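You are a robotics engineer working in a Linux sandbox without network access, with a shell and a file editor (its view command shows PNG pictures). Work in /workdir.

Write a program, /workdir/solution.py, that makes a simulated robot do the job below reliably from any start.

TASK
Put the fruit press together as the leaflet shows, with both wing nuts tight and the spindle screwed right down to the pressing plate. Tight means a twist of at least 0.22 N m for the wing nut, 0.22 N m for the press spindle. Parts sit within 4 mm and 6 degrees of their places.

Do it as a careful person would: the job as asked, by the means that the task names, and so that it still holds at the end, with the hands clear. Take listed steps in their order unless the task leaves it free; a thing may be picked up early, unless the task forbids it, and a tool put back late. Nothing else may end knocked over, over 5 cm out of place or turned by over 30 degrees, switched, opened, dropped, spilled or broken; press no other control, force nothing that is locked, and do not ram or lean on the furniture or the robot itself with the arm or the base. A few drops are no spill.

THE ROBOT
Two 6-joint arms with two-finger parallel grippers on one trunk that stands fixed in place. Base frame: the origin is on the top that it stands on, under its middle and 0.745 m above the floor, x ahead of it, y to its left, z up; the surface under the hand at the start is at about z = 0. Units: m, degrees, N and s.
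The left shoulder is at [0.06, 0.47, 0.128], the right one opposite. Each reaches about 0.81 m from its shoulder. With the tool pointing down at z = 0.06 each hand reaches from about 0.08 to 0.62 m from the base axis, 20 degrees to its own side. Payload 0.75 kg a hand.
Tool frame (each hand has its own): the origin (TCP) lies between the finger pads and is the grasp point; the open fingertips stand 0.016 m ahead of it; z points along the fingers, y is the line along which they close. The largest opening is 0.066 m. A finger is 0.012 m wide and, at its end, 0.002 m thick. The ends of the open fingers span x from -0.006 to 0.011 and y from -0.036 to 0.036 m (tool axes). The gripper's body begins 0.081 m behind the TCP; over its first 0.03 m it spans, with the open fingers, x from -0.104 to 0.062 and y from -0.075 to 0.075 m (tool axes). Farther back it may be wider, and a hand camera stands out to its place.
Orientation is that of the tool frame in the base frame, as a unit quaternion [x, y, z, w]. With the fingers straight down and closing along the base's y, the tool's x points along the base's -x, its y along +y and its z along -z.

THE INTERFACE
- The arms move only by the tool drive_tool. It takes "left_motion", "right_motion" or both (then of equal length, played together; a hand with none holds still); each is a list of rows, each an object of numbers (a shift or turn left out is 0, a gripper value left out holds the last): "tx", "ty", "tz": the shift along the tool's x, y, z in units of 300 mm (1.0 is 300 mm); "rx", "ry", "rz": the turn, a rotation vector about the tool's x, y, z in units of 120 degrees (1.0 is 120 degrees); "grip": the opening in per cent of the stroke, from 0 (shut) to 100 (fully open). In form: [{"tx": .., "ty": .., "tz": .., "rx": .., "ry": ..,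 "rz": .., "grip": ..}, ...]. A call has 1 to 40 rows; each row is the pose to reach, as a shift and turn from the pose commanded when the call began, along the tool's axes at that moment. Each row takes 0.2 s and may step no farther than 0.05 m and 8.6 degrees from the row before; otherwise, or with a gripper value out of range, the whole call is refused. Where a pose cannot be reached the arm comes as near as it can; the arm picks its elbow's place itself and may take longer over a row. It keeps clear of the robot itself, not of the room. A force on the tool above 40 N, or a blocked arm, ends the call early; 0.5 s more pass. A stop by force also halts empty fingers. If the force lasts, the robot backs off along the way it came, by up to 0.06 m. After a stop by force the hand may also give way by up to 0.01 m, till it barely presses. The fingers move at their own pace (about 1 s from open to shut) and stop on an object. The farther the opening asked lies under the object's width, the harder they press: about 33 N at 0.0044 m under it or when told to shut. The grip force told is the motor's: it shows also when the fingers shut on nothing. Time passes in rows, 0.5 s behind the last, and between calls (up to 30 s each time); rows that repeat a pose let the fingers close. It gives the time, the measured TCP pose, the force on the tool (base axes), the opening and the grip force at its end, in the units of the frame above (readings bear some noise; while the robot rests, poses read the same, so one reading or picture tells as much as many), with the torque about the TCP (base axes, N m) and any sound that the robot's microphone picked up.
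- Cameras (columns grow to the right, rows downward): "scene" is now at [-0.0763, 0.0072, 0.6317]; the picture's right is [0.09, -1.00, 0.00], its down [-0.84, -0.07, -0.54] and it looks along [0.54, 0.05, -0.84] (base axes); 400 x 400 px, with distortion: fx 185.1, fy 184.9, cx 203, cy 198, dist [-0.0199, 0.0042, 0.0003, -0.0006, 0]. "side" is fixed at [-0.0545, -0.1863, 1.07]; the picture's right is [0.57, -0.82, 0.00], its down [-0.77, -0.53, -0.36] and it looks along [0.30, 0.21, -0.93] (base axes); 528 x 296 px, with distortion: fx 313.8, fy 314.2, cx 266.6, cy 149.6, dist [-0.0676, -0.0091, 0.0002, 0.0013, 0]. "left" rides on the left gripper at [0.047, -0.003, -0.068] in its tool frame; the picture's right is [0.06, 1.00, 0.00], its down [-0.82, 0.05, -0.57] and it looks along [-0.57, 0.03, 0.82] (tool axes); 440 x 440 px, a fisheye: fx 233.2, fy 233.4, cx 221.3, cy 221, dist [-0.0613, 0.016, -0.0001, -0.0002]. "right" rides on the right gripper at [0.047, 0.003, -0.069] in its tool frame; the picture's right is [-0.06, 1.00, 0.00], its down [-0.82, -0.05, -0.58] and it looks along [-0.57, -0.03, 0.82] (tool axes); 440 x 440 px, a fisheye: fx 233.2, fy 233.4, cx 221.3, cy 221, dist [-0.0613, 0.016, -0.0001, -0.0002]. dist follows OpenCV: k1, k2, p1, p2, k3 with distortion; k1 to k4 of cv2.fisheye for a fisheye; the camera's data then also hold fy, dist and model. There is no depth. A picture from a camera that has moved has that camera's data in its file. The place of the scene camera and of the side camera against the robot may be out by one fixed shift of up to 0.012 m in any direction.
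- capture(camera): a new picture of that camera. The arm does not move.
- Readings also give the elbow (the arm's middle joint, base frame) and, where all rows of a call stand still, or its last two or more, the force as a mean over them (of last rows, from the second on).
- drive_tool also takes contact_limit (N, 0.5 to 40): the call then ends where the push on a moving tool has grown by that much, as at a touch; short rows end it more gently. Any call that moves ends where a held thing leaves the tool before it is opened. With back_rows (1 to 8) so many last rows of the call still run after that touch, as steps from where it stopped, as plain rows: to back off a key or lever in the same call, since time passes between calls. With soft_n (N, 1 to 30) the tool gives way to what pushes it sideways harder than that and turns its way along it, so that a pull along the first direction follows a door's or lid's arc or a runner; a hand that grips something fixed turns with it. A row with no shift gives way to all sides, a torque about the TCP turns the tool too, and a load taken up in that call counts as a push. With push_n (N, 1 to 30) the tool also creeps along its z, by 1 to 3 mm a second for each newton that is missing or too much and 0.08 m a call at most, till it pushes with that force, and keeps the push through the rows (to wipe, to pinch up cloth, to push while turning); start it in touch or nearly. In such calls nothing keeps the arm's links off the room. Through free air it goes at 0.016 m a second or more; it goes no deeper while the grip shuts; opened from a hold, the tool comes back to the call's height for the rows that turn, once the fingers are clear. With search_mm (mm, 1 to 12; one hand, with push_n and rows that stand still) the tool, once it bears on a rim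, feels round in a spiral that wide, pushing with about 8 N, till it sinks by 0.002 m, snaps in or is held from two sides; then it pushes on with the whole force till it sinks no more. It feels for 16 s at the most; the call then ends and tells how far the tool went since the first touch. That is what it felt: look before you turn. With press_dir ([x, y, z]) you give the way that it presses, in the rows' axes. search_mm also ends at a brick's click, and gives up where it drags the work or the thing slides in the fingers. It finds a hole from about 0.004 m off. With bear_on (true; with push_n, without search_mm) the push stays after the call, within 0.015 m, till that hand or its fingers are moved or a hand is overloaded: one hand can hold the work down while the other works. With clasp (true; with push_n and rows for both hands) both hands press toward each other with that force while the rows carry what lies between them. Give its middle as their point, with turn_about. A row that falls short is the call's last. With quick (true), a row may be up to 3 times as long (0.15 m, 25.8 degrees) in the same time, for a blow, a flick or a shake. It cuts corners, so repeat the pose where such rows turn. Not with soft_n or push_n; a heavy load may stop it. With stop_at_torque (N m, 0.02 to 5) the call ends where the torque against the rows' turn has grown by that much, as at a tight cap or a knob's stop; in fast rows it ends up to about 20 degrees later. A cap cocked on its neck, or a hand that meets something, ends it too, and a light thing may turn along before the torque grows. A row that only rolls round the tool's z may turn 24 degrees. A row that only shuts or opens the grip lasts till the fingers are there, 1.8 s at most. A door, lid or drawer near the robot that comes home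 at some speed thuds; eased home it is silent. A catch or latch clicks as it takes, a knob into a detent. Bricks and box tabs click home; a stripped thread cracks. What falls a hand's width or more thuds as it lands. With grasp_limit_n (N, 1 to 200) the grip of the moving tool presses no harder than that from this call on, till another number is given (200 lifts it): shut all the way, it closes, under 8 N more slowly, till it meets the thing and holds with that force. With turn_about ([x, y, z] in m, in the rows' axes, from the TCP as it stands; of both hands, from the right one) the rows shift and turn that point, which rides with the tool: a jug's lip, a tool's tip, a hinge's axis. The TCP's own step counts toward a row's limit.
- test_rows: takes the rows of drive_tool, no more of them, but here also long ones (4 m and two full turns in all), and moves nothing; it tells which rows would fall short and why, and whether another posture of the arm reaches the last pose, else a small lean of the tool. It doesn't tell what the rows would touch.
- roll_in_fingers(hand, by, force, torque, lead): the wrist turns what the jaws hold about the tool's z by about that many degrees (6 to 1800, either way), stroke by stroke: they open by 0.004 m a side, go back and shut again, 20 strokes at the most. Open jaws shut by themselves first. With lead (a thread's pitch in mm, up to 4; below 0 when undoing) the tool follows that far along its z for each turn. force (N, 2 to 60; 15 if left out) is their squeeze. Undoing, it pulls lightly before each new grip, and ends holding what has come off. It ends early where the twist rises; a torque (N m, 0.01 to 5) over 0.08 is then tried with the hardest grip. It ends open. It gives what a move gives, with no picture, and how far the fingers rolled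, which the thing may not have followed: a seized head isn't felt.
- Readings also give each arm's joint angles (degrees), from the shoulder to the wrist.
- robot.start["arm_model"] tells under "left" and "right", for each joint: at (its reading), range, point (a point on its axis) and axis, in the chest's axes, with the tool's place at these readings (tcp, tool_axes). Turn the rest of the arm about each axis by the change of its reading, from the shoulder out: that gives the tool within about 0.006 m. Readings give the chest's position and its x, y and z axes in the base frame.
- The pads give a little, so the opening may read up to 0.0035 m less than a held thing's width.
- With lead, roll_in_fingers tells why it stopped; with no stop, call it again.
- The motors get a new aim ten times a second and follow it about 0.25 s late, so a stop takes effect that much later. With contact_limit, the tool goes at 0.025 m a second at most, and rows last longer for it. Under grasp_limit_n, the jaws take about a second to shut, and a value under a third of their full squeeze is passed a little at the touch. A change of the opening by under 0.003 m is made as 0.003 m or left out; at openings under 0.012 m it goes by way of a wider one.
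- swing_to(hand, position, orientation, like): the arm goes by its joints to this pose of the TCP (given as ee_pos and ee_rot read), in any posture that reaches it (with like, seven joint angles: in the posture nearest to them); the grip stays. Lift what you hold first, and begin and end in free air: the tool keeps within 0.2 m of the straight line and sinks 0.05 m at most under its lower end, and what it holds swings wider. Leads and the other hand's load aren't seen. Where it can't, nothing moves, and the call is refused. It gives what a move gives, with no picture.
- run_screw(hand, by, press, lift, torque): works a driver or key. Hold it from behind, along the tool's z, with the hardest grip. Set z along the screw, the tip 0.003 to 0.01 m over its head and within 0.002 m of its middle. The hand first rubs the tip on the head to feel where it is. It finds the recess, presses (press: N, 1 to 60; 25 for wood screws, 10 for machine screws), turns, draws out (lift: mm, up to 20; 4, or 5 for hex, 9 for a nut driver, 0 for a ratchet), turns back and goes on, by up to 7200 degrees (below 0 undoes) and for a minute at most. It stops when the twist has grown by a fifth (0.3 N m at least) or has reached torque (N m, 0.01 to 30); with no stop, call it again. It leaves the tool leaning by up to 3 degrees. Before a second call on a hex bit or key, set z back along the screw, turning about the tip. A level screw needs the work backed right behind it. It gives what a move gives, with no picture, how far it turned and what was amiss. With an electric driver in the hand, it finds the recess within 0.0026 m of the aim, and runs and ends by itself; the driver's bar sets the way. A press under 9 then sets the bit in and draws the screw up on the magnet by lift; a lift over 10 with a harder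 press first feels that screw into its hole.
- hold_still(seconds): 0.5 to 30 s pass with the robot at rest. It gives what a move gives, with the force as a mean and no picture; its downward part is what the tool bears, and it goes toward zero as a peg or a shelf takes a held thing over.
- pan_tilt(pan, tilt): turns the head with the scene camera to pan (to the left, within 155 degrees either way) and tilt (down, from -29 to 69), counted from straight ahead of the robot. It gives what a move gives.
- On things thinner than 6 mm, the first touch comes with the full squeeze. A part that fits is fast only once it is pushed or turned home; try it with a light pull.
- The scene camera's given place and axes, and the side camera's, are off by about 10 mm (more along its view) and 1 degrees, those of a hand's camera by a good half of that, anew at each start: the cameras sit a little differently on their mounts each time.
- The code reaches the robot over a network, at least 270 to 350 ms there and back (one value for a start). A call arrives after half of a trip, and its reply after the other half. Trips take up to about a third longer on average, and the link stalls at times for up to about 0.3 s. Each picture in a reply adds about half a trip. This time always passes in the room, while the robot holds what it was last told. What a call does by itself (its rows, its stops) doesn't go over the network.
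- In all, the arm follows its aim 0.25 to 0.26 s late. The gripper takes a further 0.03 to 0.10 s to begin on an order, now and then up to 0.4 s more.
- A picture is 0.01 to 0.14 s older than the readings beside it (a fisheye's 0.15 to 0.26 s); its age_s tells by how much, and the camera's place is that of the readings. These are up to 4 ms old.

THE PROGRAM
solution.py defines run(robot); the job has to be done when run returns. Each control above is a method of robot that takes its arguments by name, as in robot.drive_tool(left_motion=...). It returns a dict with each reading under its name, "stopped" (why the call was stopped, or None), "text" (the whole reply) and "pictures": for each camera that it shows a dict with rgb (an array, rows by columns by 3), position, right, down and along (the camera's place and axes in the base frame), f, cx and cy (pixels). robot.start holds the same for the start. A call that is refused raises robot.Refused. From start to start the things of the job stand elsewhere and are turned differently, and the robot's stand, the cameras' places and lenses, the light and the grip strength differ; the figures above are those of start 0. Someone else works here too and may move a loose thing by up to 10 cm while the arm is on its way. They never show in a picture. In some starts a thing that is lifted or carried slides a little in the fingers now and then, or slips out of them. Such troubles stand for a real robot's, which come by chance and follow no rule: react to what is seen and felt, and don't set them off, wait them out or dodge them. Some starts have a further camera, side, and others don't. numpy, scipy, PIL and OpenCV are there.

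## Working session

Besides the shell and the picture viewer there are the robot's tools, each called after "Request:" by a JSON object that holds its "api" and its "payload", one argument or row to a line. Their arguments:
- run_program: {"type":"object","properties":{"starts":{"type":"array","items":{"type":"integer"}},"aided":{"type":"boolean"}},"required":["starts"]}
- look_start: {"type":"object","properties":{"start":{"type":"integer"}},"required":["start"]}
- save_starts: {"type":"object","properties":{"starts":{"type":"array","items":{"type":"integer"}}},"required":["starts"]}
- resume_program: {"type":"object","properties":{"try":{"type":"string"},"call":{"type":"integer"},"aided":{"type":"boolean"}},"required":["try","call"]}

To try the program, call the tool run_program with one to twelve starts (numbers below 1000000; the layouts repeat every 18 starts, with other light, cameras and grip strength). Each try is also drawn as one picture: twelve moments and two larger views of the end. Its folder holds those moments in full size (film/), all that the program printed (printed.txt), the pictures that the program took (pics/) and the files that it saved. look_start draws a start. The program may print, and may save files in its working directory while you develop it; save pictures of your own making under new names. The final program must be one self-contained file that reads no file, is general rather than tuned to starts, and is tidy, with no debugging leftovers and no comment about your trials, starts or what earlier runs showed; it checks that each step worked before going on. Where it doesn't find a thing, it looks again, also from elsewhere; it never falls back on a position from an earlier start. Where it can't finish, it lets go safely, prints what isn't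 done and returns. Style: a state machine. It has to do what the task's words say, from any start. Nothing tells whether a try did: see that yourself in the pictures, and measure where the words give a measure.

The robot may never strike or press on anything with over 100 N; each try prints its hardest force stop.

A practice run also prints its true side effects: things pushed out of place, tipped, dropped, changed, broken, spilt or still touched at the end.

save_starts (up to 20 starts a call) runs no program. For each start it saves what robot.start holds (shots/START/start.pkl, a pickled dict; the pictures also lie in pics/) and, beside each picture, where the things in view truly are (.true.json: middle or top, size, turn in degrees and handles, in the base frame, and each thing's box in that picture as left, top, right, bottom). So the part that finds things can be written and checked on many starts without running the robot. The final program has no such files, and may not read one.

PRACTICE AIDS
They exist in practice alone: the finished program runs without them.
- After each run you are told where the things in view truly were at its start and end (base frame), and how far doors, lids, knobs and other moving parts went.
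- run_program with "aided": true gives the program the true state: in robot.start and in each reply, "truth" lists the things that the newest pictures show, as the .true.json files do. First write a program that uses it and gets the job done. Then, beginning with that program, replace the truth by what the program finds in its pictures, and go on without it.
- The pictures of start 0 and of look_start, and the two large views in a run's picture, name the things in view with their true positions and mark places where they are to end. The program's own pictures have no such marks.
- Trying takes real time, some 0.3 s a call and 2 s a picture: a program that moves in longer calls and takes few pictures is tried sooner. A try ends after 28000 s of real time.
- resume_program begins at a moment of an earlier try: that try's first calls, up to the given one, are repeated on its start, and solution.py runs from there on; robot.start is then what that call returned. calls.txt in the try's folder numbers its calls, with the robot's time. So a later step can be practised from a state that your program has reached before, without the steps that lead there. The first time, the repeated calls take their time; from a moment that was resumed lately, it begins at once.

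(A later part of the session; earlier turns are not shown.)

View /workdir/v/a.png

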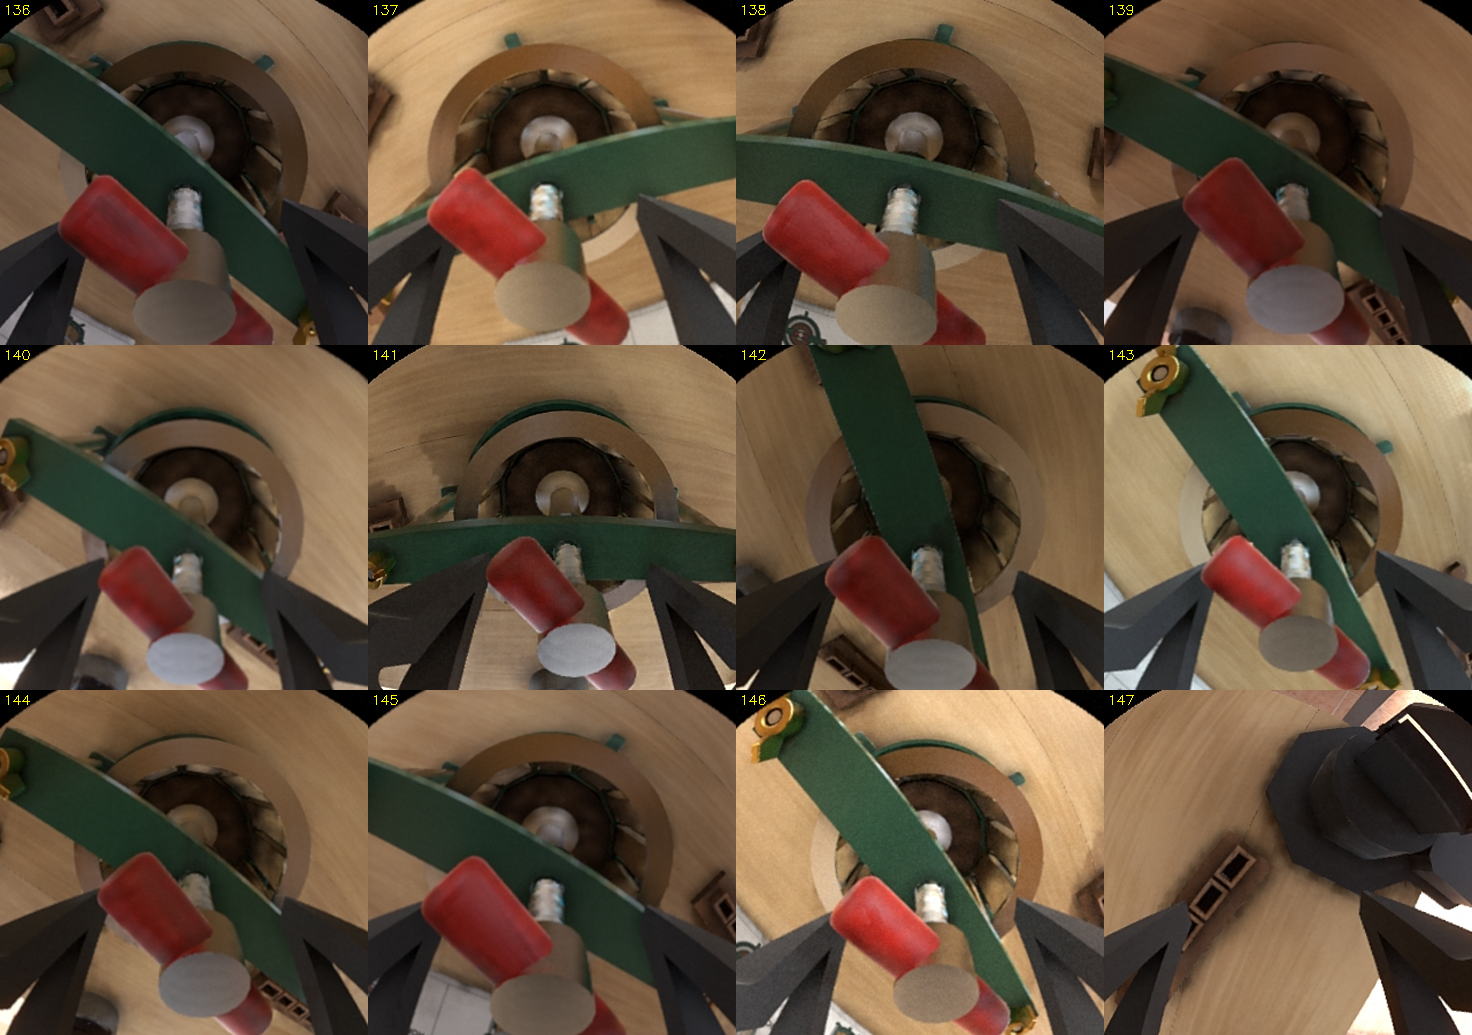

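View /workdir/v/b.png

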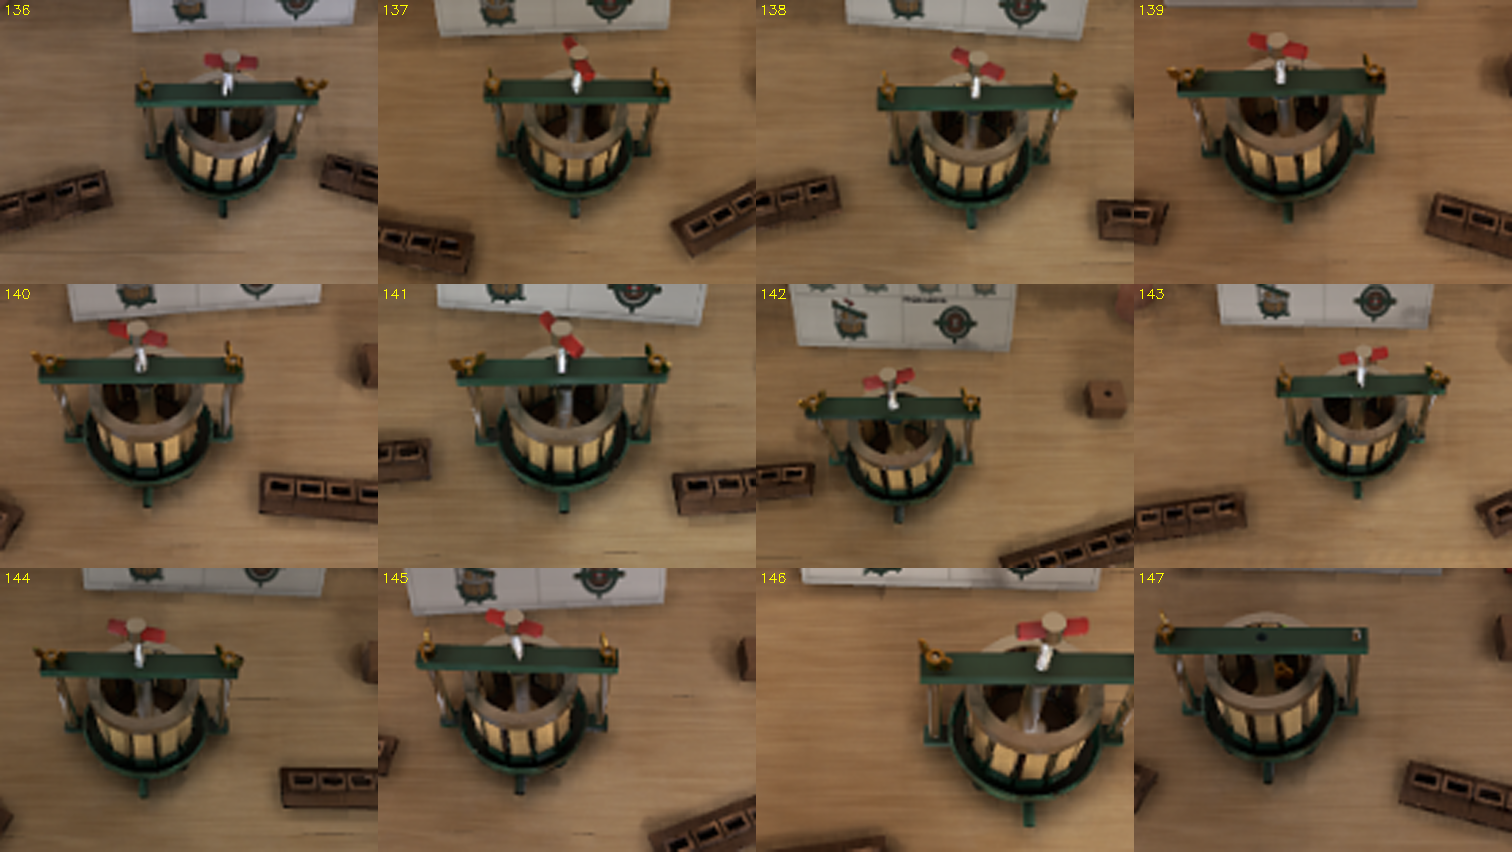

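```bash
cd /workdir && cat runs/024_start147/printed.txt | tail -20; ls runs/024_start147/pics | grep -c png; ls runs/024_start147/pics | grep png | tail -40 | tr '\n' ' '; echo; cat tools/pm.py; cat tools/cl.py; wc -l src/*.py
```

```text
left wing nut: tight at 0.41 N m
right wing nut: the left arm was stopped
right wing nut: the nut has left the fingers
right wing nut: no way to take the nut
right wing nut: cannot find the nut
right wing nut: no way to take the nut
right wing nut: no way to take the nut
right wing nut: cannot find the nut
right wing nut: no way to take the nut
right wing nut: cannot find the nut
right wing nut: no way to take the nut
right wing nut: cannot find the nut
Not done: right wing nut, spindle.
465
916_left.png 918_left.png 920_left.png 922_left.png 924_left.png 926_left.png 928_left.png 930_left.png 932_left.png 935_right.png 937_right.png 939_right.png 941_right.png 943_right.png 946_right.png 948_right.png 950_right.png 952_right.png 954_right.png 956_right.png 958_right.png 960_right.png 962_right.png 964_right.png 967_left.png 969_left.png 971_left.png 973_left.png 975_left.png 977_left.png 979_left.png 981_left.png 983_left.png 986_left.png 988_left.png 990_left.png 992_left.png 994_left.png 996_left.png 998_left.png 
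import sys,glob,os
sys.path.insert(0,'/workdir/tools'); from mont import mont
run,a,b,cols,k=sys.argv[1],int(sys.argv[2]),int(sys.argv[3]),int(sys.argv[4]),float(sys.argv[5])
fs=[f for f in sorted(glob.glob('/workdir/runs/%s/pics/*.png'%run),key=lambda f:int(os.path.basename(f).split('_')[0])) if a<=int(os.path.basename(f).split('_')[0])<=b]
print(len(fs)); mont(fs,'/workdir/v/a.png',cols,k,None,[os.path.basename(f)[:-4] for f in fs])
"""cl.py run a b : calls between the pictures numbered a and b, with the camera's place."""
import sys,glob,os,json
run,a,b=sys.argv[1],int(sys.argv[2]),int(sys.argv[3]); d='/workdir/runs/'+run
P=[f for f in sorted(glob.glob(d+'/pics/*.json'),key=lambda f:int(os.path.basename(f).split('_')[0])) if not os.path.basename(f).startswith('000')]
k=0; cur=0; t0=0
for l in open(d+'/calls.txt'):
    n,t,_,name=l.split()[:4]; extra=''
    if name=='capture': f=P[k]; k+=1; cur=int(os.path.basename(f).split('_')[0]); extra=os.path.basename(f)[:-5]+' '+str(json.load(open(f))['position'])
    if a<=cur<=b: print(n,t,'+%.1f'%(float(t)-t0),name,extra)
    t0=float(t)
   190 src/a_geometry.py
    78 src/b_parts.py
   342 src/c_vision.py
    90 src/d_kin.py
   205 src/e_arm.py
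   162 src/f_world.py
    64 src/g_survey.py
   203 src/h_plan.py
   169 src/i_eyes.py
   221 src/j_hands.py
   259 src/k_job.py
  1983 total
```

```bash
cd /workdir && cat src/h_plan.py
```

```text
# ------------------------------------------------------------------ planning

DOWN = turn(Y, 180)
PAD, TIP = np.array([4, 0, 8]) * MM, np.array([4, 0, 11]) * MM  # points between the fingertips, in the tool's frame
STANDOFF, HOVER, PLAY = 0.045, 0.014, 0.010  # from a grip to its approach, over a rim, and of the open fingers round a thing
REGRASP = 14.0  # what it costs to put a thing down and take it anew
RESCUE = 30.0  # what the holds cost that are meant for a thing that has fallen over
COMFORT = np.array([10, 10, 26, 26, 13, 15])  # degrees that each joint should stay from its limits

Hold = namedtuple('Hold', 'cost width T arm', defaults=[None])
Seat = namedtuple('Seat', 'holder place rim')
Jaws = namedtuple('Jaws', 'width closing pad')
# A screw is run down in a `grip`, and tightened by a `wrench`: fingers part open, their edges pushing on its two arms.
Thread = namedtuple('Thread', 'pitch end height grip wrench')
# How a part is held, how many turns leave it the same, how it rests, how far (mm, degrees) it may lie askew in the fingers and how much
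# farther once it has slid, how far (mm) it is aimed off against the wrist's give, and the circles (m) in which it is shaken on a rim.
Part = namedtuple('Part', 'holds turns rests wobble slide lead shakes thread', defaults=[(1.5, 0, 3, 0, 5, 0), 0, (0, 0.002, 0.004), None])


def grasp(point, closing, lean=0.0, roll=0.0, pad=PAD):
    """A tool pose from above with its pads at a point (mm); `closing` is the heading of the line on which they close.

    A positive lean lowers the camera's side."""
    return shift(np.array(point) * MM) @ turn(Z, closing - 90) @ DOWN @ turn(Y, -lean) @ turn(X, roll) @ shift(-pad)


def sideways(point, lean, roll=0.0):
    """A tool pose for a thing that lies on its side, closing along the thing's axis."""
    return shift(np.array(point) * MM) @ turn(X, 90 + roll) @ grasp((0, 0, 0), 90, lean, pad=TIP)


def lying(axis, deg, height, middle):
    return up(height * MM) @ turn(axis, deg) @ up(-middle * MM)


def turns(count):
    return [turn(Z, 360 * k / count) for k in range(count)]


def seat_pose(seat):
    return seat.holder.T @ seat.place if seat.holder else seat.place


def as_usual(kind, T):
    """A screw's pose set right if it nearly is one of its usual rests."""
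    part, middle = PARTS[kind], SHAPES[kind].middle
    for U, rest in row([T @ S for S in turns(part.turns)], *part.rests) if part.thread else ():
        usual = turn(Z, heading((U @ inv(rest))[:3, 0])) @ rest
        off = apply(U, middle) - apply(usual, middle)
        if gap(usual, U)[1] < 22 and abs(off[2]) < 0.004:
            return shift(off * [1, 1, 0]) @ usual
    return T


UPRIGHT = np.eye(4)
PARTS = {
    'stave': Part([Hold(abs(lean - 15) / 8 + 2 * (lean < 0), 0.0106, grasp((0, 0, STAVE_LENGTH - 11), 90, lean))
                   for lean in (-20, -10, 0, 8, 15, 22, 30, 38)] +
                  [Hold(RESCUE, width, grasp((0, 0, STAVE_LENGTH - 22), closing, lean, pad=TIP + 0.003 * Z))
                   for width, closing in ((0.0236, 0), (0.0106, 90)) for lean in (-75, 55, 75)],
                  2, [UPRIGHT, lying(X, 90, 5.3, 47.5), lying(Y, 90, 11.8, 47.5)], (1.5, 1, 1, 0.6, 2.5, 1), lead=0.8),
    'hoop': Part([Hold(abs(lean - 10) / 8, 0.016, grasp((63.2, 0, 14), 0, lean)) for lean in (0, 10, 20)],
                 12, [UPRIGHT], (1, 1, 1, 1, 1, 0.5)),
    'plate': Part([Hold(abs(lean - 25) / 8, 0.026, grasp((0, 0, PLATE_HEIGHT - 6), 0, lean)) for lean in (15, 25, 35, 42)] +
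                  [Hold(RESCUE, 0.022, grasp((0, 0, 62), 0, lean)) for lean in (-65, 65, 80)],
                  12, [UPRIGHT], (1, 1, 1, 2, 2, 0.5)),
    'beam': Part([Hold(abs(lean - 30) / 8 + abs(x) / 2, 0.030, grasp((x, 0, 12.5), 90, lean))
                  for x in (0, -25, 25, -50, 50) for lean in (0, 10, 20, 30, 36)] +
                 [Hold(RESCUE, 0.012, sideways((0, y, 6), lean, over)) for y, over in ((-6, 0), (6, 180)) for lean in (0, 20, 36)],
                 2, [UPRIGHT, lying(X, 50, 15, 6), lying(X, -50, 15, 6)], (1.5, 0.7, 0.7, 0.7, 1, 1)),
    'nut': Part([Hold(abs(lean) / 25, 0.041, grasp((0, 0, 20.5), 0, lean, pad=TIP))
                 for lean in (-140, -125, -108, -90, -75, -60, -48, -38, -20, 0, 20, 35, 57, 66, 78, 90, 108, 124)] +
                [Hold(6, 0.012, sideways((0, 0, 6), lean)) for lean in (-30, -15, 0, 15, 30, 45)] +
                [Hold(RESCUE, 0.039, grasp((0, 0, 11), 0, lean, pad=TIP + 0.002 * Z)) for lean in (-127, 108, 127)],
                2, [lying(X, 90, 9, 9), UPRIGHT], (1, 1, 1, 3, 3, 3), lead=0.4, shakes=(0, 0.0015, 0.003),
                thread=Thread(0.00125, POST_TOP + BEAM_HEIGHT, 21.4, Jaws(0.040, 0, 0.002 * Z), Jaws(0.026, 62, 0.003 * X + 0.002 * Z))),
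    'spindle': Part([Hold(abs(abs(lean) - 55) / 14 + (38 - z) / 8 + 3 * (lean < 0) + abs(roll) / 2, 0.011, grasp((0, 0, z), roll, lean, pad=TIP))
                     for z in (22, 36) for lean in (-120, -102, -85, 55, 70, 85, 102, 116) for roll in (0, -14, 14)] +
                    [Hold(1 + abs(roll) / 2 + 5 * (x < 0), 0.015, sideways((x, 0, 76), lean, roll + over))
                     for x in (-22, 22) for lean in (-20, 0, 20, 36) for roll in (0, -18, 18) for over in (0, 180)],
                    2, [lying(X, -85.5, 8.5, 38)], (0.1, 0.5, 0.1, 1.5, 0.1, 0.5), np.zeros(6), 0, (0, 0.0015, 0.003),
                    Thread(0.00175, PLATE_FLOOR + PLATE_HEIGHT + 1.5, 76, Jaws(0.017, 90, -0.018 * Z), Jaws(0.034, 80, 0.002 * X - 0.018 * Z))),
}


class Planner:
    """Chooses the arm, the hold and the places by which a thing gets to its seat at the least cost."""

    def __init__(self, world, arms):
        self.world, self.arms = world, arms

    def strain(self, arm, angles, opening, skip):
        """The cost of each run of postures: it grows as room and joint travel run short, and is infinite without them."""
        cost = np.full(len(angles), np.inf)
        good = arm.easy(angles).all(1) & (np.ptp(angles, axis=1).max(1) < 90)
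        if good.any():
            q = angles[good]
            room = self.world.clearance(arm, q, opening, 0.012, skip).min(1) / MM
            travel = np.minimum(q.min(1) - arm.limits[0], arm.limits[1] - q.max(1))
            cost[good] = np.where(room > 0, 12 - room, np.inf) + 0.25 * np.maximum(COMFORT - travel, 0).sum(1)
        return cost

    def costs(self, thing, poses, rims, holds):
        """What it costs to take the thing from each pose, or to leave it there (rows), with each hold (columns)."""
        lifts, columns = np.array([up(rim + HOVER) for rim in rims]), []
        for hold in holds:
            T = np.array(poses) @ hold.T
            angles = hold.arm.chain.joints(np.stack([lifts @ T, T, T @ up(-STANDOFF / 2), T @ up(-STANDOFF)], 1))
            columns.append(self.strain(hold.arm, angles, hold.width + PLAY, [thing]))
        return np.array(columns).T

    def holds(self, thing):
        part = PARTS[thing.kind]
        return [hold._replace(T=S @ hold.T, arm=arm) for arm in self.arms for hold in part.holds for S in turns(part.turns)]

    def spots(self, thing):
        """Free seats where the thing can wait: in the racks for a stave, else on the table."""
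        if thing.kind != 'stave':
            return self.clearings(thing, 0.002)
        return [Seat(rack, place @ S, 0.016) for rack in self.world.all('rack') for place in SLOTS for S in turns(2)
                if all(gap(rider.T, rack.T @ place)[0] > 0.02 for rider in rack.riders)]

    def clearings(self, thing, height):
        """Seats at this height over the roomiest parts of the table."""
        grid = np.array([(x, y, 0.005) for x in np.arange(0.14, 0.52, 0.03) for y in np.arange(-0.39, 0.4, 0.03)])
        room, seats, skin = self.world.distance(grid, 0.11, [thing]), [], thing.skin()
        for _ in range(9):
            middle = grid[room.argmax()]
            room[norm(grid - middle, axis=1) < 0.09] = -1
            seats += [Seat(None, placed(*middle[:2], z=height) @ S @ rest, 0) for rest in PARTS[thing.kind].rests for S in turns(12)]
        room = self.world.distance(np.array([apply(seat.place, skin) for seat in seats]), 0.03, [thing]).min(1)
        return [seat for seat, free in zip(seats, room) if free > 0.02]

    def prospects(self, thing, goals, spots):
        """The cost still to come after putting the thing on each seat, and after lifting it with each hold."""
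        seats, holds = goals + spots, self.holds(thing)
        costs = self.costs(thing, [seat_pose(seat) for seat in seats], [seat.rim for seat in seats], holds)
        after = np.r_[np.zeros(len(goals)), np.full(len(spots), np.inf)]
        for _ in range(3):
            lifted = (after[:, None] + costs).min(0) + [hold.cost for hold in holds]
            after[len(goals):] = (costs[len(goals):] + lifted).min(1) + REGRASP
        return after, lifted

    def pick(self, things, goals, noise):
        """Which of the things to take, and how; noise stirs the choice, for another try."""
        for detours in (False, True):
            choices = []
            for thing in things:
                holds, lifted = self.holds(thing), self.prospects(thing, goals, self.spots(thing) if detours else [])[1]
                total = self.costs(thing, [thing.T], [0.016], holds)[0] + (np.minimum(lifted, 1000) if thing.fallen else lifted)
                choices += zip(total + noise * np.random.default_rng(int(noise)).random(len(holds)), [thing] * len(holds), holds)
            cost, thing, hold = min(choices, key=lambda choice: choice[0])
            if cost < REGRASP + noise:
                break
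        log('PICK', thing.kind, thing.middle / MM, 'cost', cost, 'detours', detours, hold.arm.hand, 'hold %.1f' % hold.cost, 'lean %.0f' % (angle(hold.T[:3, 2], -Z) * np.sign(-hold.T[2, 0])), hold.arm.chain.joints(thing.T @ hold.T))  # dev
        if np.isinf(cost):
            raise Setback('no way to take the ' + thing.kind)
        return thing, hold

    def put(self, arm, goals):
        """Where the arm is to put what it holds: on one of the goals, or else on a spot from which they can be reached."""
        thing, hold = arm.held, Hold(0, arm.width, arm.grasp, arm)
        for stage, bearable in enumerate((REGRASP, np.inf, np.inf)):
            spots = self.clearings(thing, 0.006) if stage == 2 else self.spots(thing) if stage == 1 and arm.misses < 4 else []
            seats = goals + spots
            after = np.minimum(self.prospects(thing, goals, spots)[0], 1000) if goals else 0
            total = self.costs(thing, [seat_pose(seat) for seat in seats], [seat.rim for seat in seats], [hold])[:, 0] + after if seats else [np.inf]
            if min(total) < bearable:
                break
        log('PUT', thing.kind, 'cost', float(min(total)), 'goal' if np.argmin(total) < len(goals) else 'spot', seat_pose(seats[np.argmin(total)])[:3, 3] / MM, arm.chain.joints(seat_pose(seats[np.argmin(total)]) @ arm.grasp))  # dev
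        if np.isinf(min(total)):
            raise Setback('nowhere to put the ' + thing.kind)
        return seats[np.argmin(total)]

    def screw_holds(self, thing, jaws, tilts):
        point = 0, 0, PARTS[thing.kind].thread.height
        return [Hold(abs(lean) / 4 + abs(roll) / 2, jaws.width, S @ grasp(point, jaws.closing, lean, roll, jaws.pad))
                for lean, roll in tilts for S in turns(2)]

    def entry(self, thing):
        """The arm that is to turn a screw, and the hold by which its open fingers come round it."""
        arm = min(self.arms, key=lambda arm: norm(arm.chain.shoulder[:2] - thing.T[:2, 3]))
        holds = self.screw_holds(thing, PARTS[thing.kind].thread.grip, row((0, -10, 10, -20, 20, 30), 0, -7, 7, -14, 14))
        poses = np.array([[thing.T @ hold.T @ up(-back) for back in (0, 0.03, 0.06)] for hold in holds])
        total = self.strain(arm, arm.chain.joints(poses), OPEN, [thing, *self.world.all('beam')]) + [hold.cost for hold in holds]
        if np.isinf(total.min()):
            raise Setback('cannot reach the ' + thing.kind)
        return holds[total.argmin()]._replace(arm=arm)

    def stroke(self, arm, thing, jaws, most):
        """The hold that turns a screw farthest in one go, up to `most` degrees, and how far that is."""
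        holds = self.screw_holds(thing, jaws, [(0, 0), (7, 0), (-7, 0), (14, 0), (-14, 0), (0, 6), (0, -6)] + row((-8, 8), -5, 5))
        sweeps = np.arange(-5, most + 6, 5)
        angles = arm.chain.joints(np.array([[thing.T @ turn(Z, -sweep) @ hold.T for sweep in sweeps] for hold in holds]))
        good = arm.easy(angles) & (angles[..., 2] > 27)
        good[:, 1:] &= abs(np.diff(angles, axis=1)).max(2) < 30
        sweep = sweeps[np.maximum(np.cumprod(good, 1).sum(1) - 2, 0)]
        best = np.argmax(sweep - 8 * np.array([hold.cost for hold in holds]) - np.nan_to_num(abs(angles[:, 0, 5] - arm.q[5])) / 100)
        if sweep[best] < 20:
            raise Setback('cannot turn the ' + thing.kind)
        return holds[best], sweep[best]
```

```bash
cd /workdir && cat src/k_job.py
```

```text
# ----------------------------------------------------------------------- job

NEEDED = ('rack', 'rack', 'hoop', 'plate', 'beam', 'nut', 'nut', 'spindle')
PATIENCE = 10  # setbacks in one step before the job is given up


class Step:
    """One part of the leaflet: which kind goes into which seat of which holder."""

    def __init__(self, name, kind, holder, place, rim, count):
        self.name, self.kind, self.holder, self.rim = name, kind, holder, rim * MM
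        self.places = [place @ S for S in turns(count)]
        self.thing, self.checked, self.tight, self.setbacks = None, False, False, 0

    def begin(self, thing):
        """Note the thing that has been put into the seat."""
        self.thing, self.checked, self.tight = thing, False, False

    @property
    def done(self):
        return self.checked and (self.tight or not PARTS[self.kind].thread)


def leaflet():
    """The steps in the leaflet's order: the left staves, the right ones, hoop, plate, beam, wing nuts and spindle."""
    at = lambda x, z, yaw=0: placed(x * MM, 0, yaw, z * MM)
    steps = [Step('stave %d' % (k + 1), 'stave', 'base', turn(Z, 30 * k) @ at(SOCKET_RING, SOCKET_FLOOR, 90), SOCKET_TOP - SOCKET_FLOOR, 2)
             for k in range(12)]
    steps += [Step('hoop', 'hoop', 'base', at(0, HOOP_SEAT, 15), 11, 12), Step('pressing plate', 'plate', 'base', at(0, PLATE_FLOOR), 99, 12),
              Step('beam', 'beam', 'base', at(0, POST_TOP, 90), STUD_TOP - POST_TOP, 2)]
    steps += [Step(side + ' wing nut', 'nut', 'base', turn(Z, yaw) @ at(POST, STUD_TOP - 3.4), 4, 24) for side, yaw in (('left', 90), ('right', -90))]
    return steps + [Step('spindle', 'spindle', 'beam', at(0, -0.7), BEAM_HEIGHT + 0.7, 24)]


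def askew(T, aim):
    return gap(T, aim)[0] > 0.0035 or angle(T[:3, 2], aim[:3, 2]) > 5


class Job(Hands):
    """The state machine. Each state is a method that returns the next one."""

    def __init__(self, robot):
        super().__init__(robot)
        self.steps = leaflet()
        self.step, self.calibrated = self.steps[0], False
        self.troubles = Setback, robot.Refused, ValueError, cv2.error  # the last two come of a picture or pose that makes no sense

    def run(self):
        state = self.choose
        while state:
            try:
                state = state()
            except self.troubles as trouble:
                log('SETBACK', self.step.name, state.__name__, trouble)  # dev
                isinstance(trouble, Setback) or log(__import__('traceback').format_exc())  # dev
                print('%s: %s' % (self.step.name, trouble))
                self.step.setbacks += 1
                state = self.recover

    def choose(self):
        if not self.base:
            return self.survey
        if not self.calibrated:
            return self.calibrate
        self.step = next((step for step in self.steps if not step.done), None)
        if not self.step:
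            return self.finish
        checkpoint(self, self.step)  # dev
        if self.missing():
            return self.find
        if any(arm.held for arm in self.arms):
            return self.place
        return self.pick if not self.step.thing else self.wind if self.step.checked else self.check

    def missing(self):
        return [thing for thing in self.world.things if thing.shape and not thing.seen and (not thing.holder or thing.holder.seen)]

    def goals(self):
        holder = self.world.all(self.step.holder)[0]
        return [Seat(holder, place, self.step.rim) for place in self.step.places]

    def survey(self):
        """Learn how the hand cameras sit, clear the view, and get the lay of the table from the head's camera."""
        for arm in self.arms:
            arm.line(up(max(0.29 - arm.T[2, 3], MM)) @ shift(-0.1 * (arm.T[:3, 3] - arm.chain.shoulder) * [1, 1, 0]) @ arm.T, step=0.03, grip=OPEN)
            fits = [arm.see_fingers()]
            self.park(arm)
            fits.append(arm.see_fingers())
            arm.finger_view, score = max(fits, key=lambda found: found[1])
            log('MOUNT', [round(s, 2) for _, s in fits], gap(fits[0][0], fits[1][0]))  # dev
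            if score < 0.45:
                raise Setback('cannot see the %s fingers well' % arm.hand)
            arm.mount = arm.finger_view
        found = []
        for pan, tilt in ((0, 62), (0, 52), (12, 60), (-12, 60)):
            self.robot.pan_tilt(pan=pan, tilt=tilt)
            more = survey(View(self.robot.capture(camera='scene')['pictures']['scene']))
            found += [(kind, T) for kind, T, _ in more if all(kind != other or gap(T, U)[0] > 0.05 for other, U in found)]
            kinds = [kind for kind, _ in found]
            if all(kinds.count(kind) >= SOUGHT[kind][0] for kind in ('base', 'rack', 'hoop', 'plate', 'beam', 'leaflet')):
                break
        if 'base' not in kinds:
            raise Setback('cannot find the base')
        for kind, T in found:
            log('SURVEY', kind, T[:2, 3] / MM, heading(T[:3, 0]))  # dev
            if len(self.world.all(kind)) < SOUGHT[kind][0]:
                self.world.add(kind, T)
        self.base = self.world.all('base')[0]
        for kind in NEEDED:
            if len(self.world.all(kind)) < NEEDED.count(kind):
                self.world.add(kind, (self.world.all('block') * (kind == 'spindle') + self.world.all(kind) + [self.base])[0].T)
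        for rack in self.world.all('rack'):
            for place in SLOTS:
                self.world.add('stave', rack.T @ place).attach(rack)
        return self.calibrate

    def calibrate(self):
        """Look at the base from all round with each hand, and learn from that where the hands truly are."""
        sightings, base = [], self.base
        for arm in self.arms:
            angles = self.vantages(arm, base.T[:3, 3] + 0.04 * Z, 0.27, (0, 15, 30), 0.04)
            spread, chosen = angles * [2, 2, 2, 1, 1, 0.5], [norm(angles - arm.q, axis=1).argmin()]
            while len(chosen) < 6 + min(self.step.setbacks, 3):
                chosen.append(norm(spread[:, None] - spread[chosen], axis=2).min(1).argmax())
            for q in sorted(angles[chosen], key=lambda q: q[5]):
                self.go(arm, arm.chain.tool(q))
                view = arm.look()
                T, score = gauge(view, base)
                keep_fit(view, 'base', T, T, score)  # dev
                log('gauge', arm.hand, q, score)  # dev
                if score > 0.45:
                    sightings.append((arm, arm.read, inv(view.T) @ T))
        if any(sum(seer is arm for seer, _, _ in sightings) < 4 for arm in self.arms):
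            self.locate(base)
            raise Setback('cannot see the base well')
        T, share = calibrate(sightings, base.T)
        if share < 0.75:
            raise Setback('the views of the base disagree')
        correction = shift(T[:3, 3] - base.T[:3, 3])
        for thing in self.world.things:
            if thing.kind not in ('mast', 'shoulder'):
                thing.T = correction @ thing.T
        base.T, base.seen, self.calibrated = T, True, True
        return self.choose

    def find(self):
        """Look closely at the nearest of the things whose place is not known for sure."""
        arm = min(self.arms, key=lambda arm: abs(arm.T[1, 3]))
        small = lambda thing: thing.kind in ('nut', 'spindle')
        thing = min(self.missing(), key=lambda thing: (thing.fallen, small(thing), norm(thing.middle - arm.T[:3, 3])))
        if thing.holder:
            thing.T, thing.sure = self.verify(thing), True
        else:
            self.locate(thing)
        return self.choose

    def pick(self):
        loose = [thing for thing in self.world.all(self.step.kind) if all(thing is not step.thing for step in self.steps)]
        if len(loose) > 6:
            loose = sorted(loose, key=lambda thing: -thing.T[1, 3])[:-6]
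        for thing in loose:
            thing.fallen |= self.step.setbacks > 2 and not thing.holder
        self.take(*self.planner.pick(loose, self.goals(), 3.0 * self.step.setbacks))
        return self.place

    def place(self):
        """Put the held thing into its seat, or down for a better hold."""
        arm = next(arm for arm in self.arms if arm.held)
        thing, goals = arm.held, self.goals() if arm.misses < 2 else []
        seat = self.planner.put(arm, goals)
        self.seat(arm, seat)
        if any(seat is goal for goal in goals):
            self.step.begin(thing)
            self.base.sure = False
            return self.check(arm)
        thing.T = self.verify(thing, arm)
        return self.choose

    def check(self, arm=None):
        """Look whether the step's part sits in its place, which may have shifted with the press; if not, it has to be taken anew."""
        thing, self.step.thing = self.step.thing, None
        T = self.verify(thing, arm)
        log('PLACED', self.step.name, (T[:3, 3] - thing.T[:3, 3]) / MM, 'tilt %.1f' % angle(T[:3, 2], thing.T[:3, 2]), 'clock', max(a.reply['clock'] for a in self.arms))  # dev
        if askew(T, thing.T):
            self.locate(self.base)
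            T = self.verify(thing)
            log('  second look', (T[:3, 3] - thing.T[:3, 3]) / MM, 'tilt %.1f' % angle(T[:3, 2], thing.T[:3, 2]))  # dev
        if askew(T, thing.T):
            thing.T, thing.fallen = T, True
            raise Setback('the %s sits askew' % thing.kind)
        if PARTS[thing.kind].thread:
            thing.T = placed(*thing.T[:2, 3], heading(T[:3, 0]), T[2, 3])
        self.step.thing, self.step.checked = thing, True
        return self.choose

    def wind(self):
        twist = self.screw(self.step.thing)
        print('%s: tight at %.2f N m' % (self.step.name, twist))
        log('TIGHT', self.step.name, self.step.thing.T[:3, 3] / MM)  # dev
        self.step.tight = True
        return self.choose

    def recover(self):
        """Note what has left the fingers, get them clear of whatever they are at, and doubt the place of what has fallen."""
        for arm in self.arms:
            opening = min((arm.width if arm.held else arm.opening) + PLAY, OPEN)
            if arm.robbed:
                self.lose(arm)
            with suppress(*self.troubles):
                if self.world.clearance(arm, arm.q, arm.opening, 0.02) < 0.015 or arm.held:
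                    if not arm.held:
                        arm.grip(opening)
                    arm.line(up(0.025) @ arm.T if arm.held else arm.T @ up(-STANDOFF))
        for thing in self.world.things:
            if thing.fallen:
                thing.seen = False
                thing.attach(None)
        return self.choose if self.step.setbacks < PATIENCE else self.give_up

    def lose(self, arm):
        """Right over its seat a lost thing may have gone in. Else it has to be found, and the press looked over if it may have been hit."""
        thing, arm.held = arm.held, None
        thing.T = arm.T @ inv(arm.grasp)
        log('LOST', thing.kind, arm.T[:3, 3] / MM)  # dev
        print('%s: the %s has left the fingers' % (self.step.name, thing.kind))
        seat = min(self.goals(), key=lambda seat: gap(seat_pose(seat), thing.T)[1])
        if norm((seat_pose(seat) - thing.T)[:2, 3]) < 0.02:
            thing.T = seat_pose(seat)
            thing.attach(seat.holder)
            self.step.begin(thing)
            return
        thing.T, thing.fallen = placed(*thing.middle[:2], heading(thing.T[:3, 0])), True
        if gap(thing.T, self.base.T)[0] < 0.25:
            self.base.seen = False
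            for step in self.steps:
                step.checked &= step.kind == 'stave' or step.tight

    def give_up(self):
        """Put down what is held, in several tries if need be."""
        for arm in self.arms * 4:
            with suppress(*self.troubles):
                if arm.held and not arm.robbed:
                    self.seat(arm, self.planner.put(arm, []))
        return self.finish

    def finish(self):
        """Take the hands clear, and tell what isn't done."""
        for arm in self.arms:
            with suppress(*self.troubles):
                self.park(arm)
        undone = [step.name for step in self.steps if not step.done]
        print('Not done: %s.' % ', '.join(undone) if undone else 'The press is together.')
        log('FINISH', [step.name for step in self.steps if not step.done], 'setbacks', sum(step.setbacks for step in self.steps), 'clock', max(arm.reply['clock'] for arm in self.arms))  # dev


def run(robot):
    Job(robot).run()
```

```bash
cd /workdir && cat src/j_hands.py
```

```text
# ------------------------------------------------------------------ handling

GROPE = [(0, 0), (0, 0), (1.8, 0), (-1.8, 0), (0, 1.5), (0, -1.5), (3.6, 0), (-3.6, 0)]  # mm toward the camera, and aside
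RISES = 0.03, 0.06, 0.11, 0.15
SNUG, TIGHT, FIRM = 0.10, 0.28, 0.38  # N m beyond the wrist's own friction: at a thread's end, the least that will do, and the aim


class Hands(Eyes):
    """Taking, seating and screwing."""

    def __init__(self, robot):
        super().__init__(robot)
        self.planner = Planner(self.world, self.arms)
        self.unseen = 0  # strokes before which the screw in hand did not show

    def take(self, thing, hold):
        arm = hold.arm
        self.go(arm, thing.T @ hold.T @ up(-STANDOFF), OPEN)
        view, before = arm.look(), thing.middle
        if thing.holder and thing.holder.kind == 'rack':
            thing.holder.move(self.confirm(view, thing.holder))
        thing.T = self.confirm(view, thing)
        if norm(thing.middle - before) > 0.01:
            raise Setback('the %s has moved' % thing.kind)
        T = thing.T @ hold.T
        arm.grip(min(hold.width + 2 * PLAY, OPEN))
        arm.line(T @ up(-STANDOFF / 2), grip=hold.width + PLAY)
        arm.line(T, step=0.008)
        arm.settle(T, PAD, 1.2 * MM, 2)
        if arm.height < 0.008 and thing.kind != 'hoop':
            arm.press(up(-arm.height - 0.002) @ T)
            arm.relax()
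            log('  table at %.1f' % (arm.height / MM), arm.miss(T, PAD) / MM, arm.reply[arm.hand + '_wrist_force'])  # dev
            thing.T = up(arm.height) @ thing.T
        arm.grip(0)
        log('  gripped', arm.opening / MM, arm.reply[arm.hand + '_grip_force'], inv(T)[:3] @ arm.T[:, 3] / MM)  # dev
        if not -0.0045 < arm.opening - hold.width < 0.003:
            thing.seen = False
            raise Setback('missed the ' + thing.kind)
        slid = inv(thing.T @ hold.T)[:3] @ arm.T[:, 3] * [1, 0, 1]
        arm.held, arm.grasp, arm.width, arm.misses = thing, hold.T @ shift(slid), arm.opening + MM, 0
        thing.attach(None)
        thing.sure = thing.fallen = False
        self.lift(arm)

    def lift(self, arm):
        """Raise the held thing straight up until it is clear of the others."""
        thing, lifts = arm.held, np.array([up(rise) for rise in RISES])
        room = self.world.distance(np.array([apply(T @ thing.T, thing.skin()) for T in lifts]), 0.006, [thing]).min(1)
        reached = np.isfinite(arm.chain.joints(lifts @ arm.T)).all(1)
        arm.line(lifts[np.argmax(np.where(reached, room, -1))] @ arm.T, step=0.012)
        log('  lifted', RISES[np.argmax(np.where(reached, room, -1))])  # dev
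        if thing.kind != 'stave':
            self.inspect(arm)

    def lower(self, arm, goal, rim):
        """Let the held thing down to its goal, past a rim that lies this far above it, and the plate past the sockets. Tells whether it got there."""
        T, foot = goal @ arm.grasp, inv(arm.grasp)[:3, 3]
        if not rim:
            arm.line(T, step=0.008, free=False)
            return True

        def push(aim, within, shake=0):
            arm.press(up(aim) @ T, shake)
            log('  lower aim %.1f' % (aim / MM), shake, -arm.miss(T, foot) / MM, arm.reply[arm.hand + '_wrist_force'])  # dev
            return -arm.miss(T, foot)[2] < within

        home = -0.003, np.clip(0.55 * rim, 0.002, 0.006)
        for edge in [rim] + [(SOCKET_TOP - PLATE_FLOOR) * MM] * (arm.held.kind == 'plate'):
            arm.line(up(edge + 0.004) @ T)
            arm.settle(up(edge + 0.004) @ T, foot)
            past = (edge - 0.006, edge - 0.0035) if rim > 0.009 else home
            if not any(push(*past, shake) for shake in PARTS[arm.held.kind].shakes):
                return False
        if rim > 0.009 and not push(*home):
            return False
        self.inspect(arm)
        log('  lowered', (arm.held.T[:3, 3] - goal[:3, 3]) / MM, 'tilt %.1f' % angle(arm.held.T[:3, 2], goal[:3, 2]))  # dev
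        return (apply(arm.held.T, arm.held.corners) - apply(goal, arm.held.corners))[:, 2].max() < np.clip(0.72 * rim, 0.003, 0.008)

    def way_in(self, arm, seat):
        """The held thing's poses on its way to a seat. A stave begins where its foot shows against the dish, clear of the others."""
        goal = seat_pose(seat)
        for lean in (0, 5, 10, 15) if arm.held.kind == 'stave' else ():
            high = up(0.1) @ about(goal[:3, 3], turn(unit(np.cross(Z, arm.chain.shoulder - goal[:3, 3])), lean)) @ goal
            way = [shift(0.025 * unit((seat.holder.T - goal)[:3, 3] * [1, 1, 0])) @ high, high, up(seat.rim + HOVER) @ goal]
            if np.isfinite(self.planner.strain(arm, arm.chain.joints(np.array([way]) @ arm.grasp), arm.width, [])[0]):
                return way
        return [up(seat.rim + HOVER) @ goal]

    def seat(self, arm, seat):
        """Bring the held thing into a seat, aiming by sight and trying round about, and let go of it there."""
        thing, goal = arm.held, seat_pose(seat)
        self.go(arm, self.way_in(arm, seat)[0] @ arm.grasp)
        for toward, aside in GROPE:
            view = self.inspect(arm)
            if np.isinf(self.planner.costs(thing, [goal], [seat.rim], [Hold(0, arm.width, arm.grasp, arm)])[0, 0]):
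                arm.misses += 1
                raise Setback('the %s has turned in the fingers' % thing.kind)
            way = self.way_in(arm, seat)
            log('  way', len(way), round(angle(way[0][:3, 2], Z)))  # dev
            if len(way) > 1:
                arm.line(*(T @ arm.grasp for T in way[1:]))
                view = arm.look()
            if seat.holder:
                root = seat.holder.root
                T = self.confirm(view, seat.holder, SPREAD[root.kind], (5, 3, 2))
                goal, T = T @ seat.place, blend(root.T, T @ inv(seat.holder.T) @ root.T, 0.4)
                root.move(placed(*T[:2, 3], heading(T[:3, 0]), root.T[2, 3]))
            off = apply(turn(Z, heading((view.T - goal)[:3, 3])), [toward + PARTS[thing.kind].lead, aside, 0]) * MM
            if self.lower(arm, shift(off) @ goal, seat.rim):
                break
            arm.line(*(T @ arm.grasp for T in self.way_in(arm, seat)[::-1]))
        else:
            if seat.holder:
                seat.holder.root.seen = False
            arm.misses += 1
            raise Setback('the %s does not go in' % thing.kind)
        arm.relax()
        arm.grip(arm.opening + 0.007)
        arm.held, thing.T = None, seat_pose(seat)
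        thing.attach(seat.holder)
        arm.line(arm.T @ up(-STANDOFF), step=0.012)
        arm.grip(OPEN)

    def verify(self, thing, arm=None):
        """Look whether a thing stands where it was put, from the arm's place and if need be from elsewhere. Returns its pose."""
        stave, tilt = thing.kind == 'stave', 4 if thing.kind == 'spindle' else 1.5
        sigma, reaches = ((0.7, 0.7, 0.7, 1, 1, 1.5), (5, 3, 2)) if stave else (np.maximum(SPREAD[thing.kind], [0, 0, 3, tilt, tilt, 0]), (16, 3, 2))
        for attempt in range(4):
            T, score, _ = self.refit(arm.look() if arm and not attempt else self.face(thing.middle, 0.2, True), thing, sigma, reaches)
            if score > MATCHES - 0.04 * attempt:
                thing.seen = True
                return thing.T if stave else T
        thing.fallen = True
        raise Setback('the %s has not stayed' % thing.kind)

    def track(self, arm, thing):
        """See how far a screw has got; it may have stayed behind the fingers."""
        view, believed, fits = arm.look(), thing.T, []
        for lag in (0, 12, 24):
            thing.T = believed @ turn(Z, lag)
            fits.append(self.refit(view, thing, (1, 1, 1.5, 0.3, 0.3, 5), (24, 3, 2)))
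            if fits[-1][1] > MATCHES + 0.12:
                break
        T, score, _ = max(fits, key=lambda found: found[1])
        thing.T = placed(*blend(believed, T, 0.5)[:2, 3], heading(T[:3, 0]), T[2, 3]) if score > MATCHES else believed
        return score > MATCHES

    def engage(self, arm, thing, jaws, most):
        """Bring the open fingers round a screw and set them for a stroke. Returns the tool's pose and how far it can turn."""
        hold, sweep = self.planner.stroke(arm, thing, jaws, most)
        arm.orbit(thing.T @ hold.T, jaws.pad, grip=OPEN, quick=True)
        if not self.track(arm, thing):
            self.unseen += 1
        arm.settle(thing.T @ hold.T, jaws.pad, 1.0 * MM, 2)
        log('STROKE', thing.kind, 'left %.1f' % (thing.T[2, 3] / MM - PARTS[thing.kind].thread.end), 'sweep', sweep, 'cost', hold.cost, arm.q)  # dev
        return thing.T @ hold.T, sweep

    def release(self, arm, thing, start):
        """Note how far the tool has turned a screw since the pose `start`, and let go of it."""
        turned = wrap(heading(start[:3, 1]) - heading(arm.T[:3, 1]) - 90) + 90
        log('  turned %.1f' % turned, 'twist', arm.twist, 'dz %.1f' % ((arm.T[2, 3] - start[2, 3]) / MM), 'open %.1f' % (arm.opening / MM), arm.reply[arm.hand + '_wrist_force'])  # dev
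        thing.T = up(-PARTS[thing.kind].thread.pitch * turned / 360) @ thing.T @ turn(Z, -turned)
        arm.relax(OPEN)

    def spin(self, arm, thing):
        """Give a screw half a turn. Tells whether it has come to the end of its thread."""
        thread = PARTS[thing.kind].thread
        T, sweep = self.engage(arm, thing, thread.grip, 180)
        arm.grip(0)
        start, width, left = arm.T, arm.opening, thing.T[2, 3] - thread.end * MM
        if abs(width - thread.grip.width) > 0.005:
            raise Setback('missed the ' + thing.kind)
        step = 7.2 if left > thread.pitch / 2 + 0.0015 else 4.0
        stopped = arm.swivel(T, thing.T[:3, 3], sweep, thread.pitch * sweep / 360 + MM, step, free=False, stop_at_torque=SNUG)
        slipped = abs(arm.opening - width) > 0.003
        self.release(arm, thing, start)
        return (stopped or slipped) and left < thread.pitch / 2 + 0.003

    def tighten(self, arm, thing):
        """Turn a snug screw on in small steps, feeling the twist after each. Returns the twist that it took if it got tight, else 0."""
        jaws = PARTS[thing.kind].thread.wrench
        T, sweep = self.engage(arm, thing, jaws, 75)
        arm.grip(jaws.width)
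        degrees, twists, loads, start = 0, [], [0], None
        while degrees < sweep and loads[-1] < FIRM and sum(load > TIGHT for load in loads) < 6:
            degrees += np.clip((FIRM - max(loads)) / 0.12, 0.8, 3)
            arm.follow([arm.chain.joints(about(thing.T[:3, 3], turn(Z, -degrees)) @ T)], free=False, stop_at_torque=2 * FIRM)
            twists.append(arm.twist)
            loads.append(arm.twist - np.clip(np.median(twists[:3]), 0.04, 0.25))
            start = start if start is not None or loads[-1] < SNUG / 2 else arm.T
            log('  tighten %.1f' % degrees, 'twist', arm.twist, 'load %.2f' % loads[-1], 'turned %.1f' % -rotvec(arm.T @ inv(T))[2], 'open %.1f' % (arm.opening / MM), arm.reply[arm.hand + '_wrist_force'])  # dev
        self.release(arm, thing, arm.T if start is None else start)
        self.track(arm, thing)
        return max(loads) if loads[-1] >= FIRM or sum(load > TIGHT for load in loads) >= 3 else 0

    def screw(self, thing):
        """Run a nut or the spindle down its thread, stroke by stroke, until it is tight. Returns the twist that it took."""
        hold, self.unseen = self.planner.entry(thing), 0
        arm, heights, twist = hold.arm, [], 0
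        self.go(arm, thing.T @ hold.T @ up(-0.06), OPEN)
        self.track(arm, thing)
        arm.line(thing.T @ hold.T)
        while not twist and self.unseen < 6 and (len(heights) < 8 or heights[-8] - heights[-1] > 0.0015):
            twist = self.tighten(arm, thing) if self.spin(arm, thing) else 0
            heights.append(thing.T[2, 3])
        with suppress(Setback):
            self.withdraw(arm, thing)
        if not twist or abs(thing.T[2, 3] - PARTS[thing.kind].thread.end * MM) > 0.003:
            raise Setback('the %s does not run down' % thing.kind)
        return twist

    def withdraw(self, arm, thing):
        """Take the open fingers off a screw, leaning them first if the arm is too short to lift them straight."""
        hold = self.planner.entry(thing)
        if not arm.easy(arm.chain.joints(arm.T @ up(-0.06))):
            arm.orbit(thing.T @ hold.T, PARTS[thing.kind].thread.grip.pad)
        arm.line(arm.T @ up(-0.06))
```

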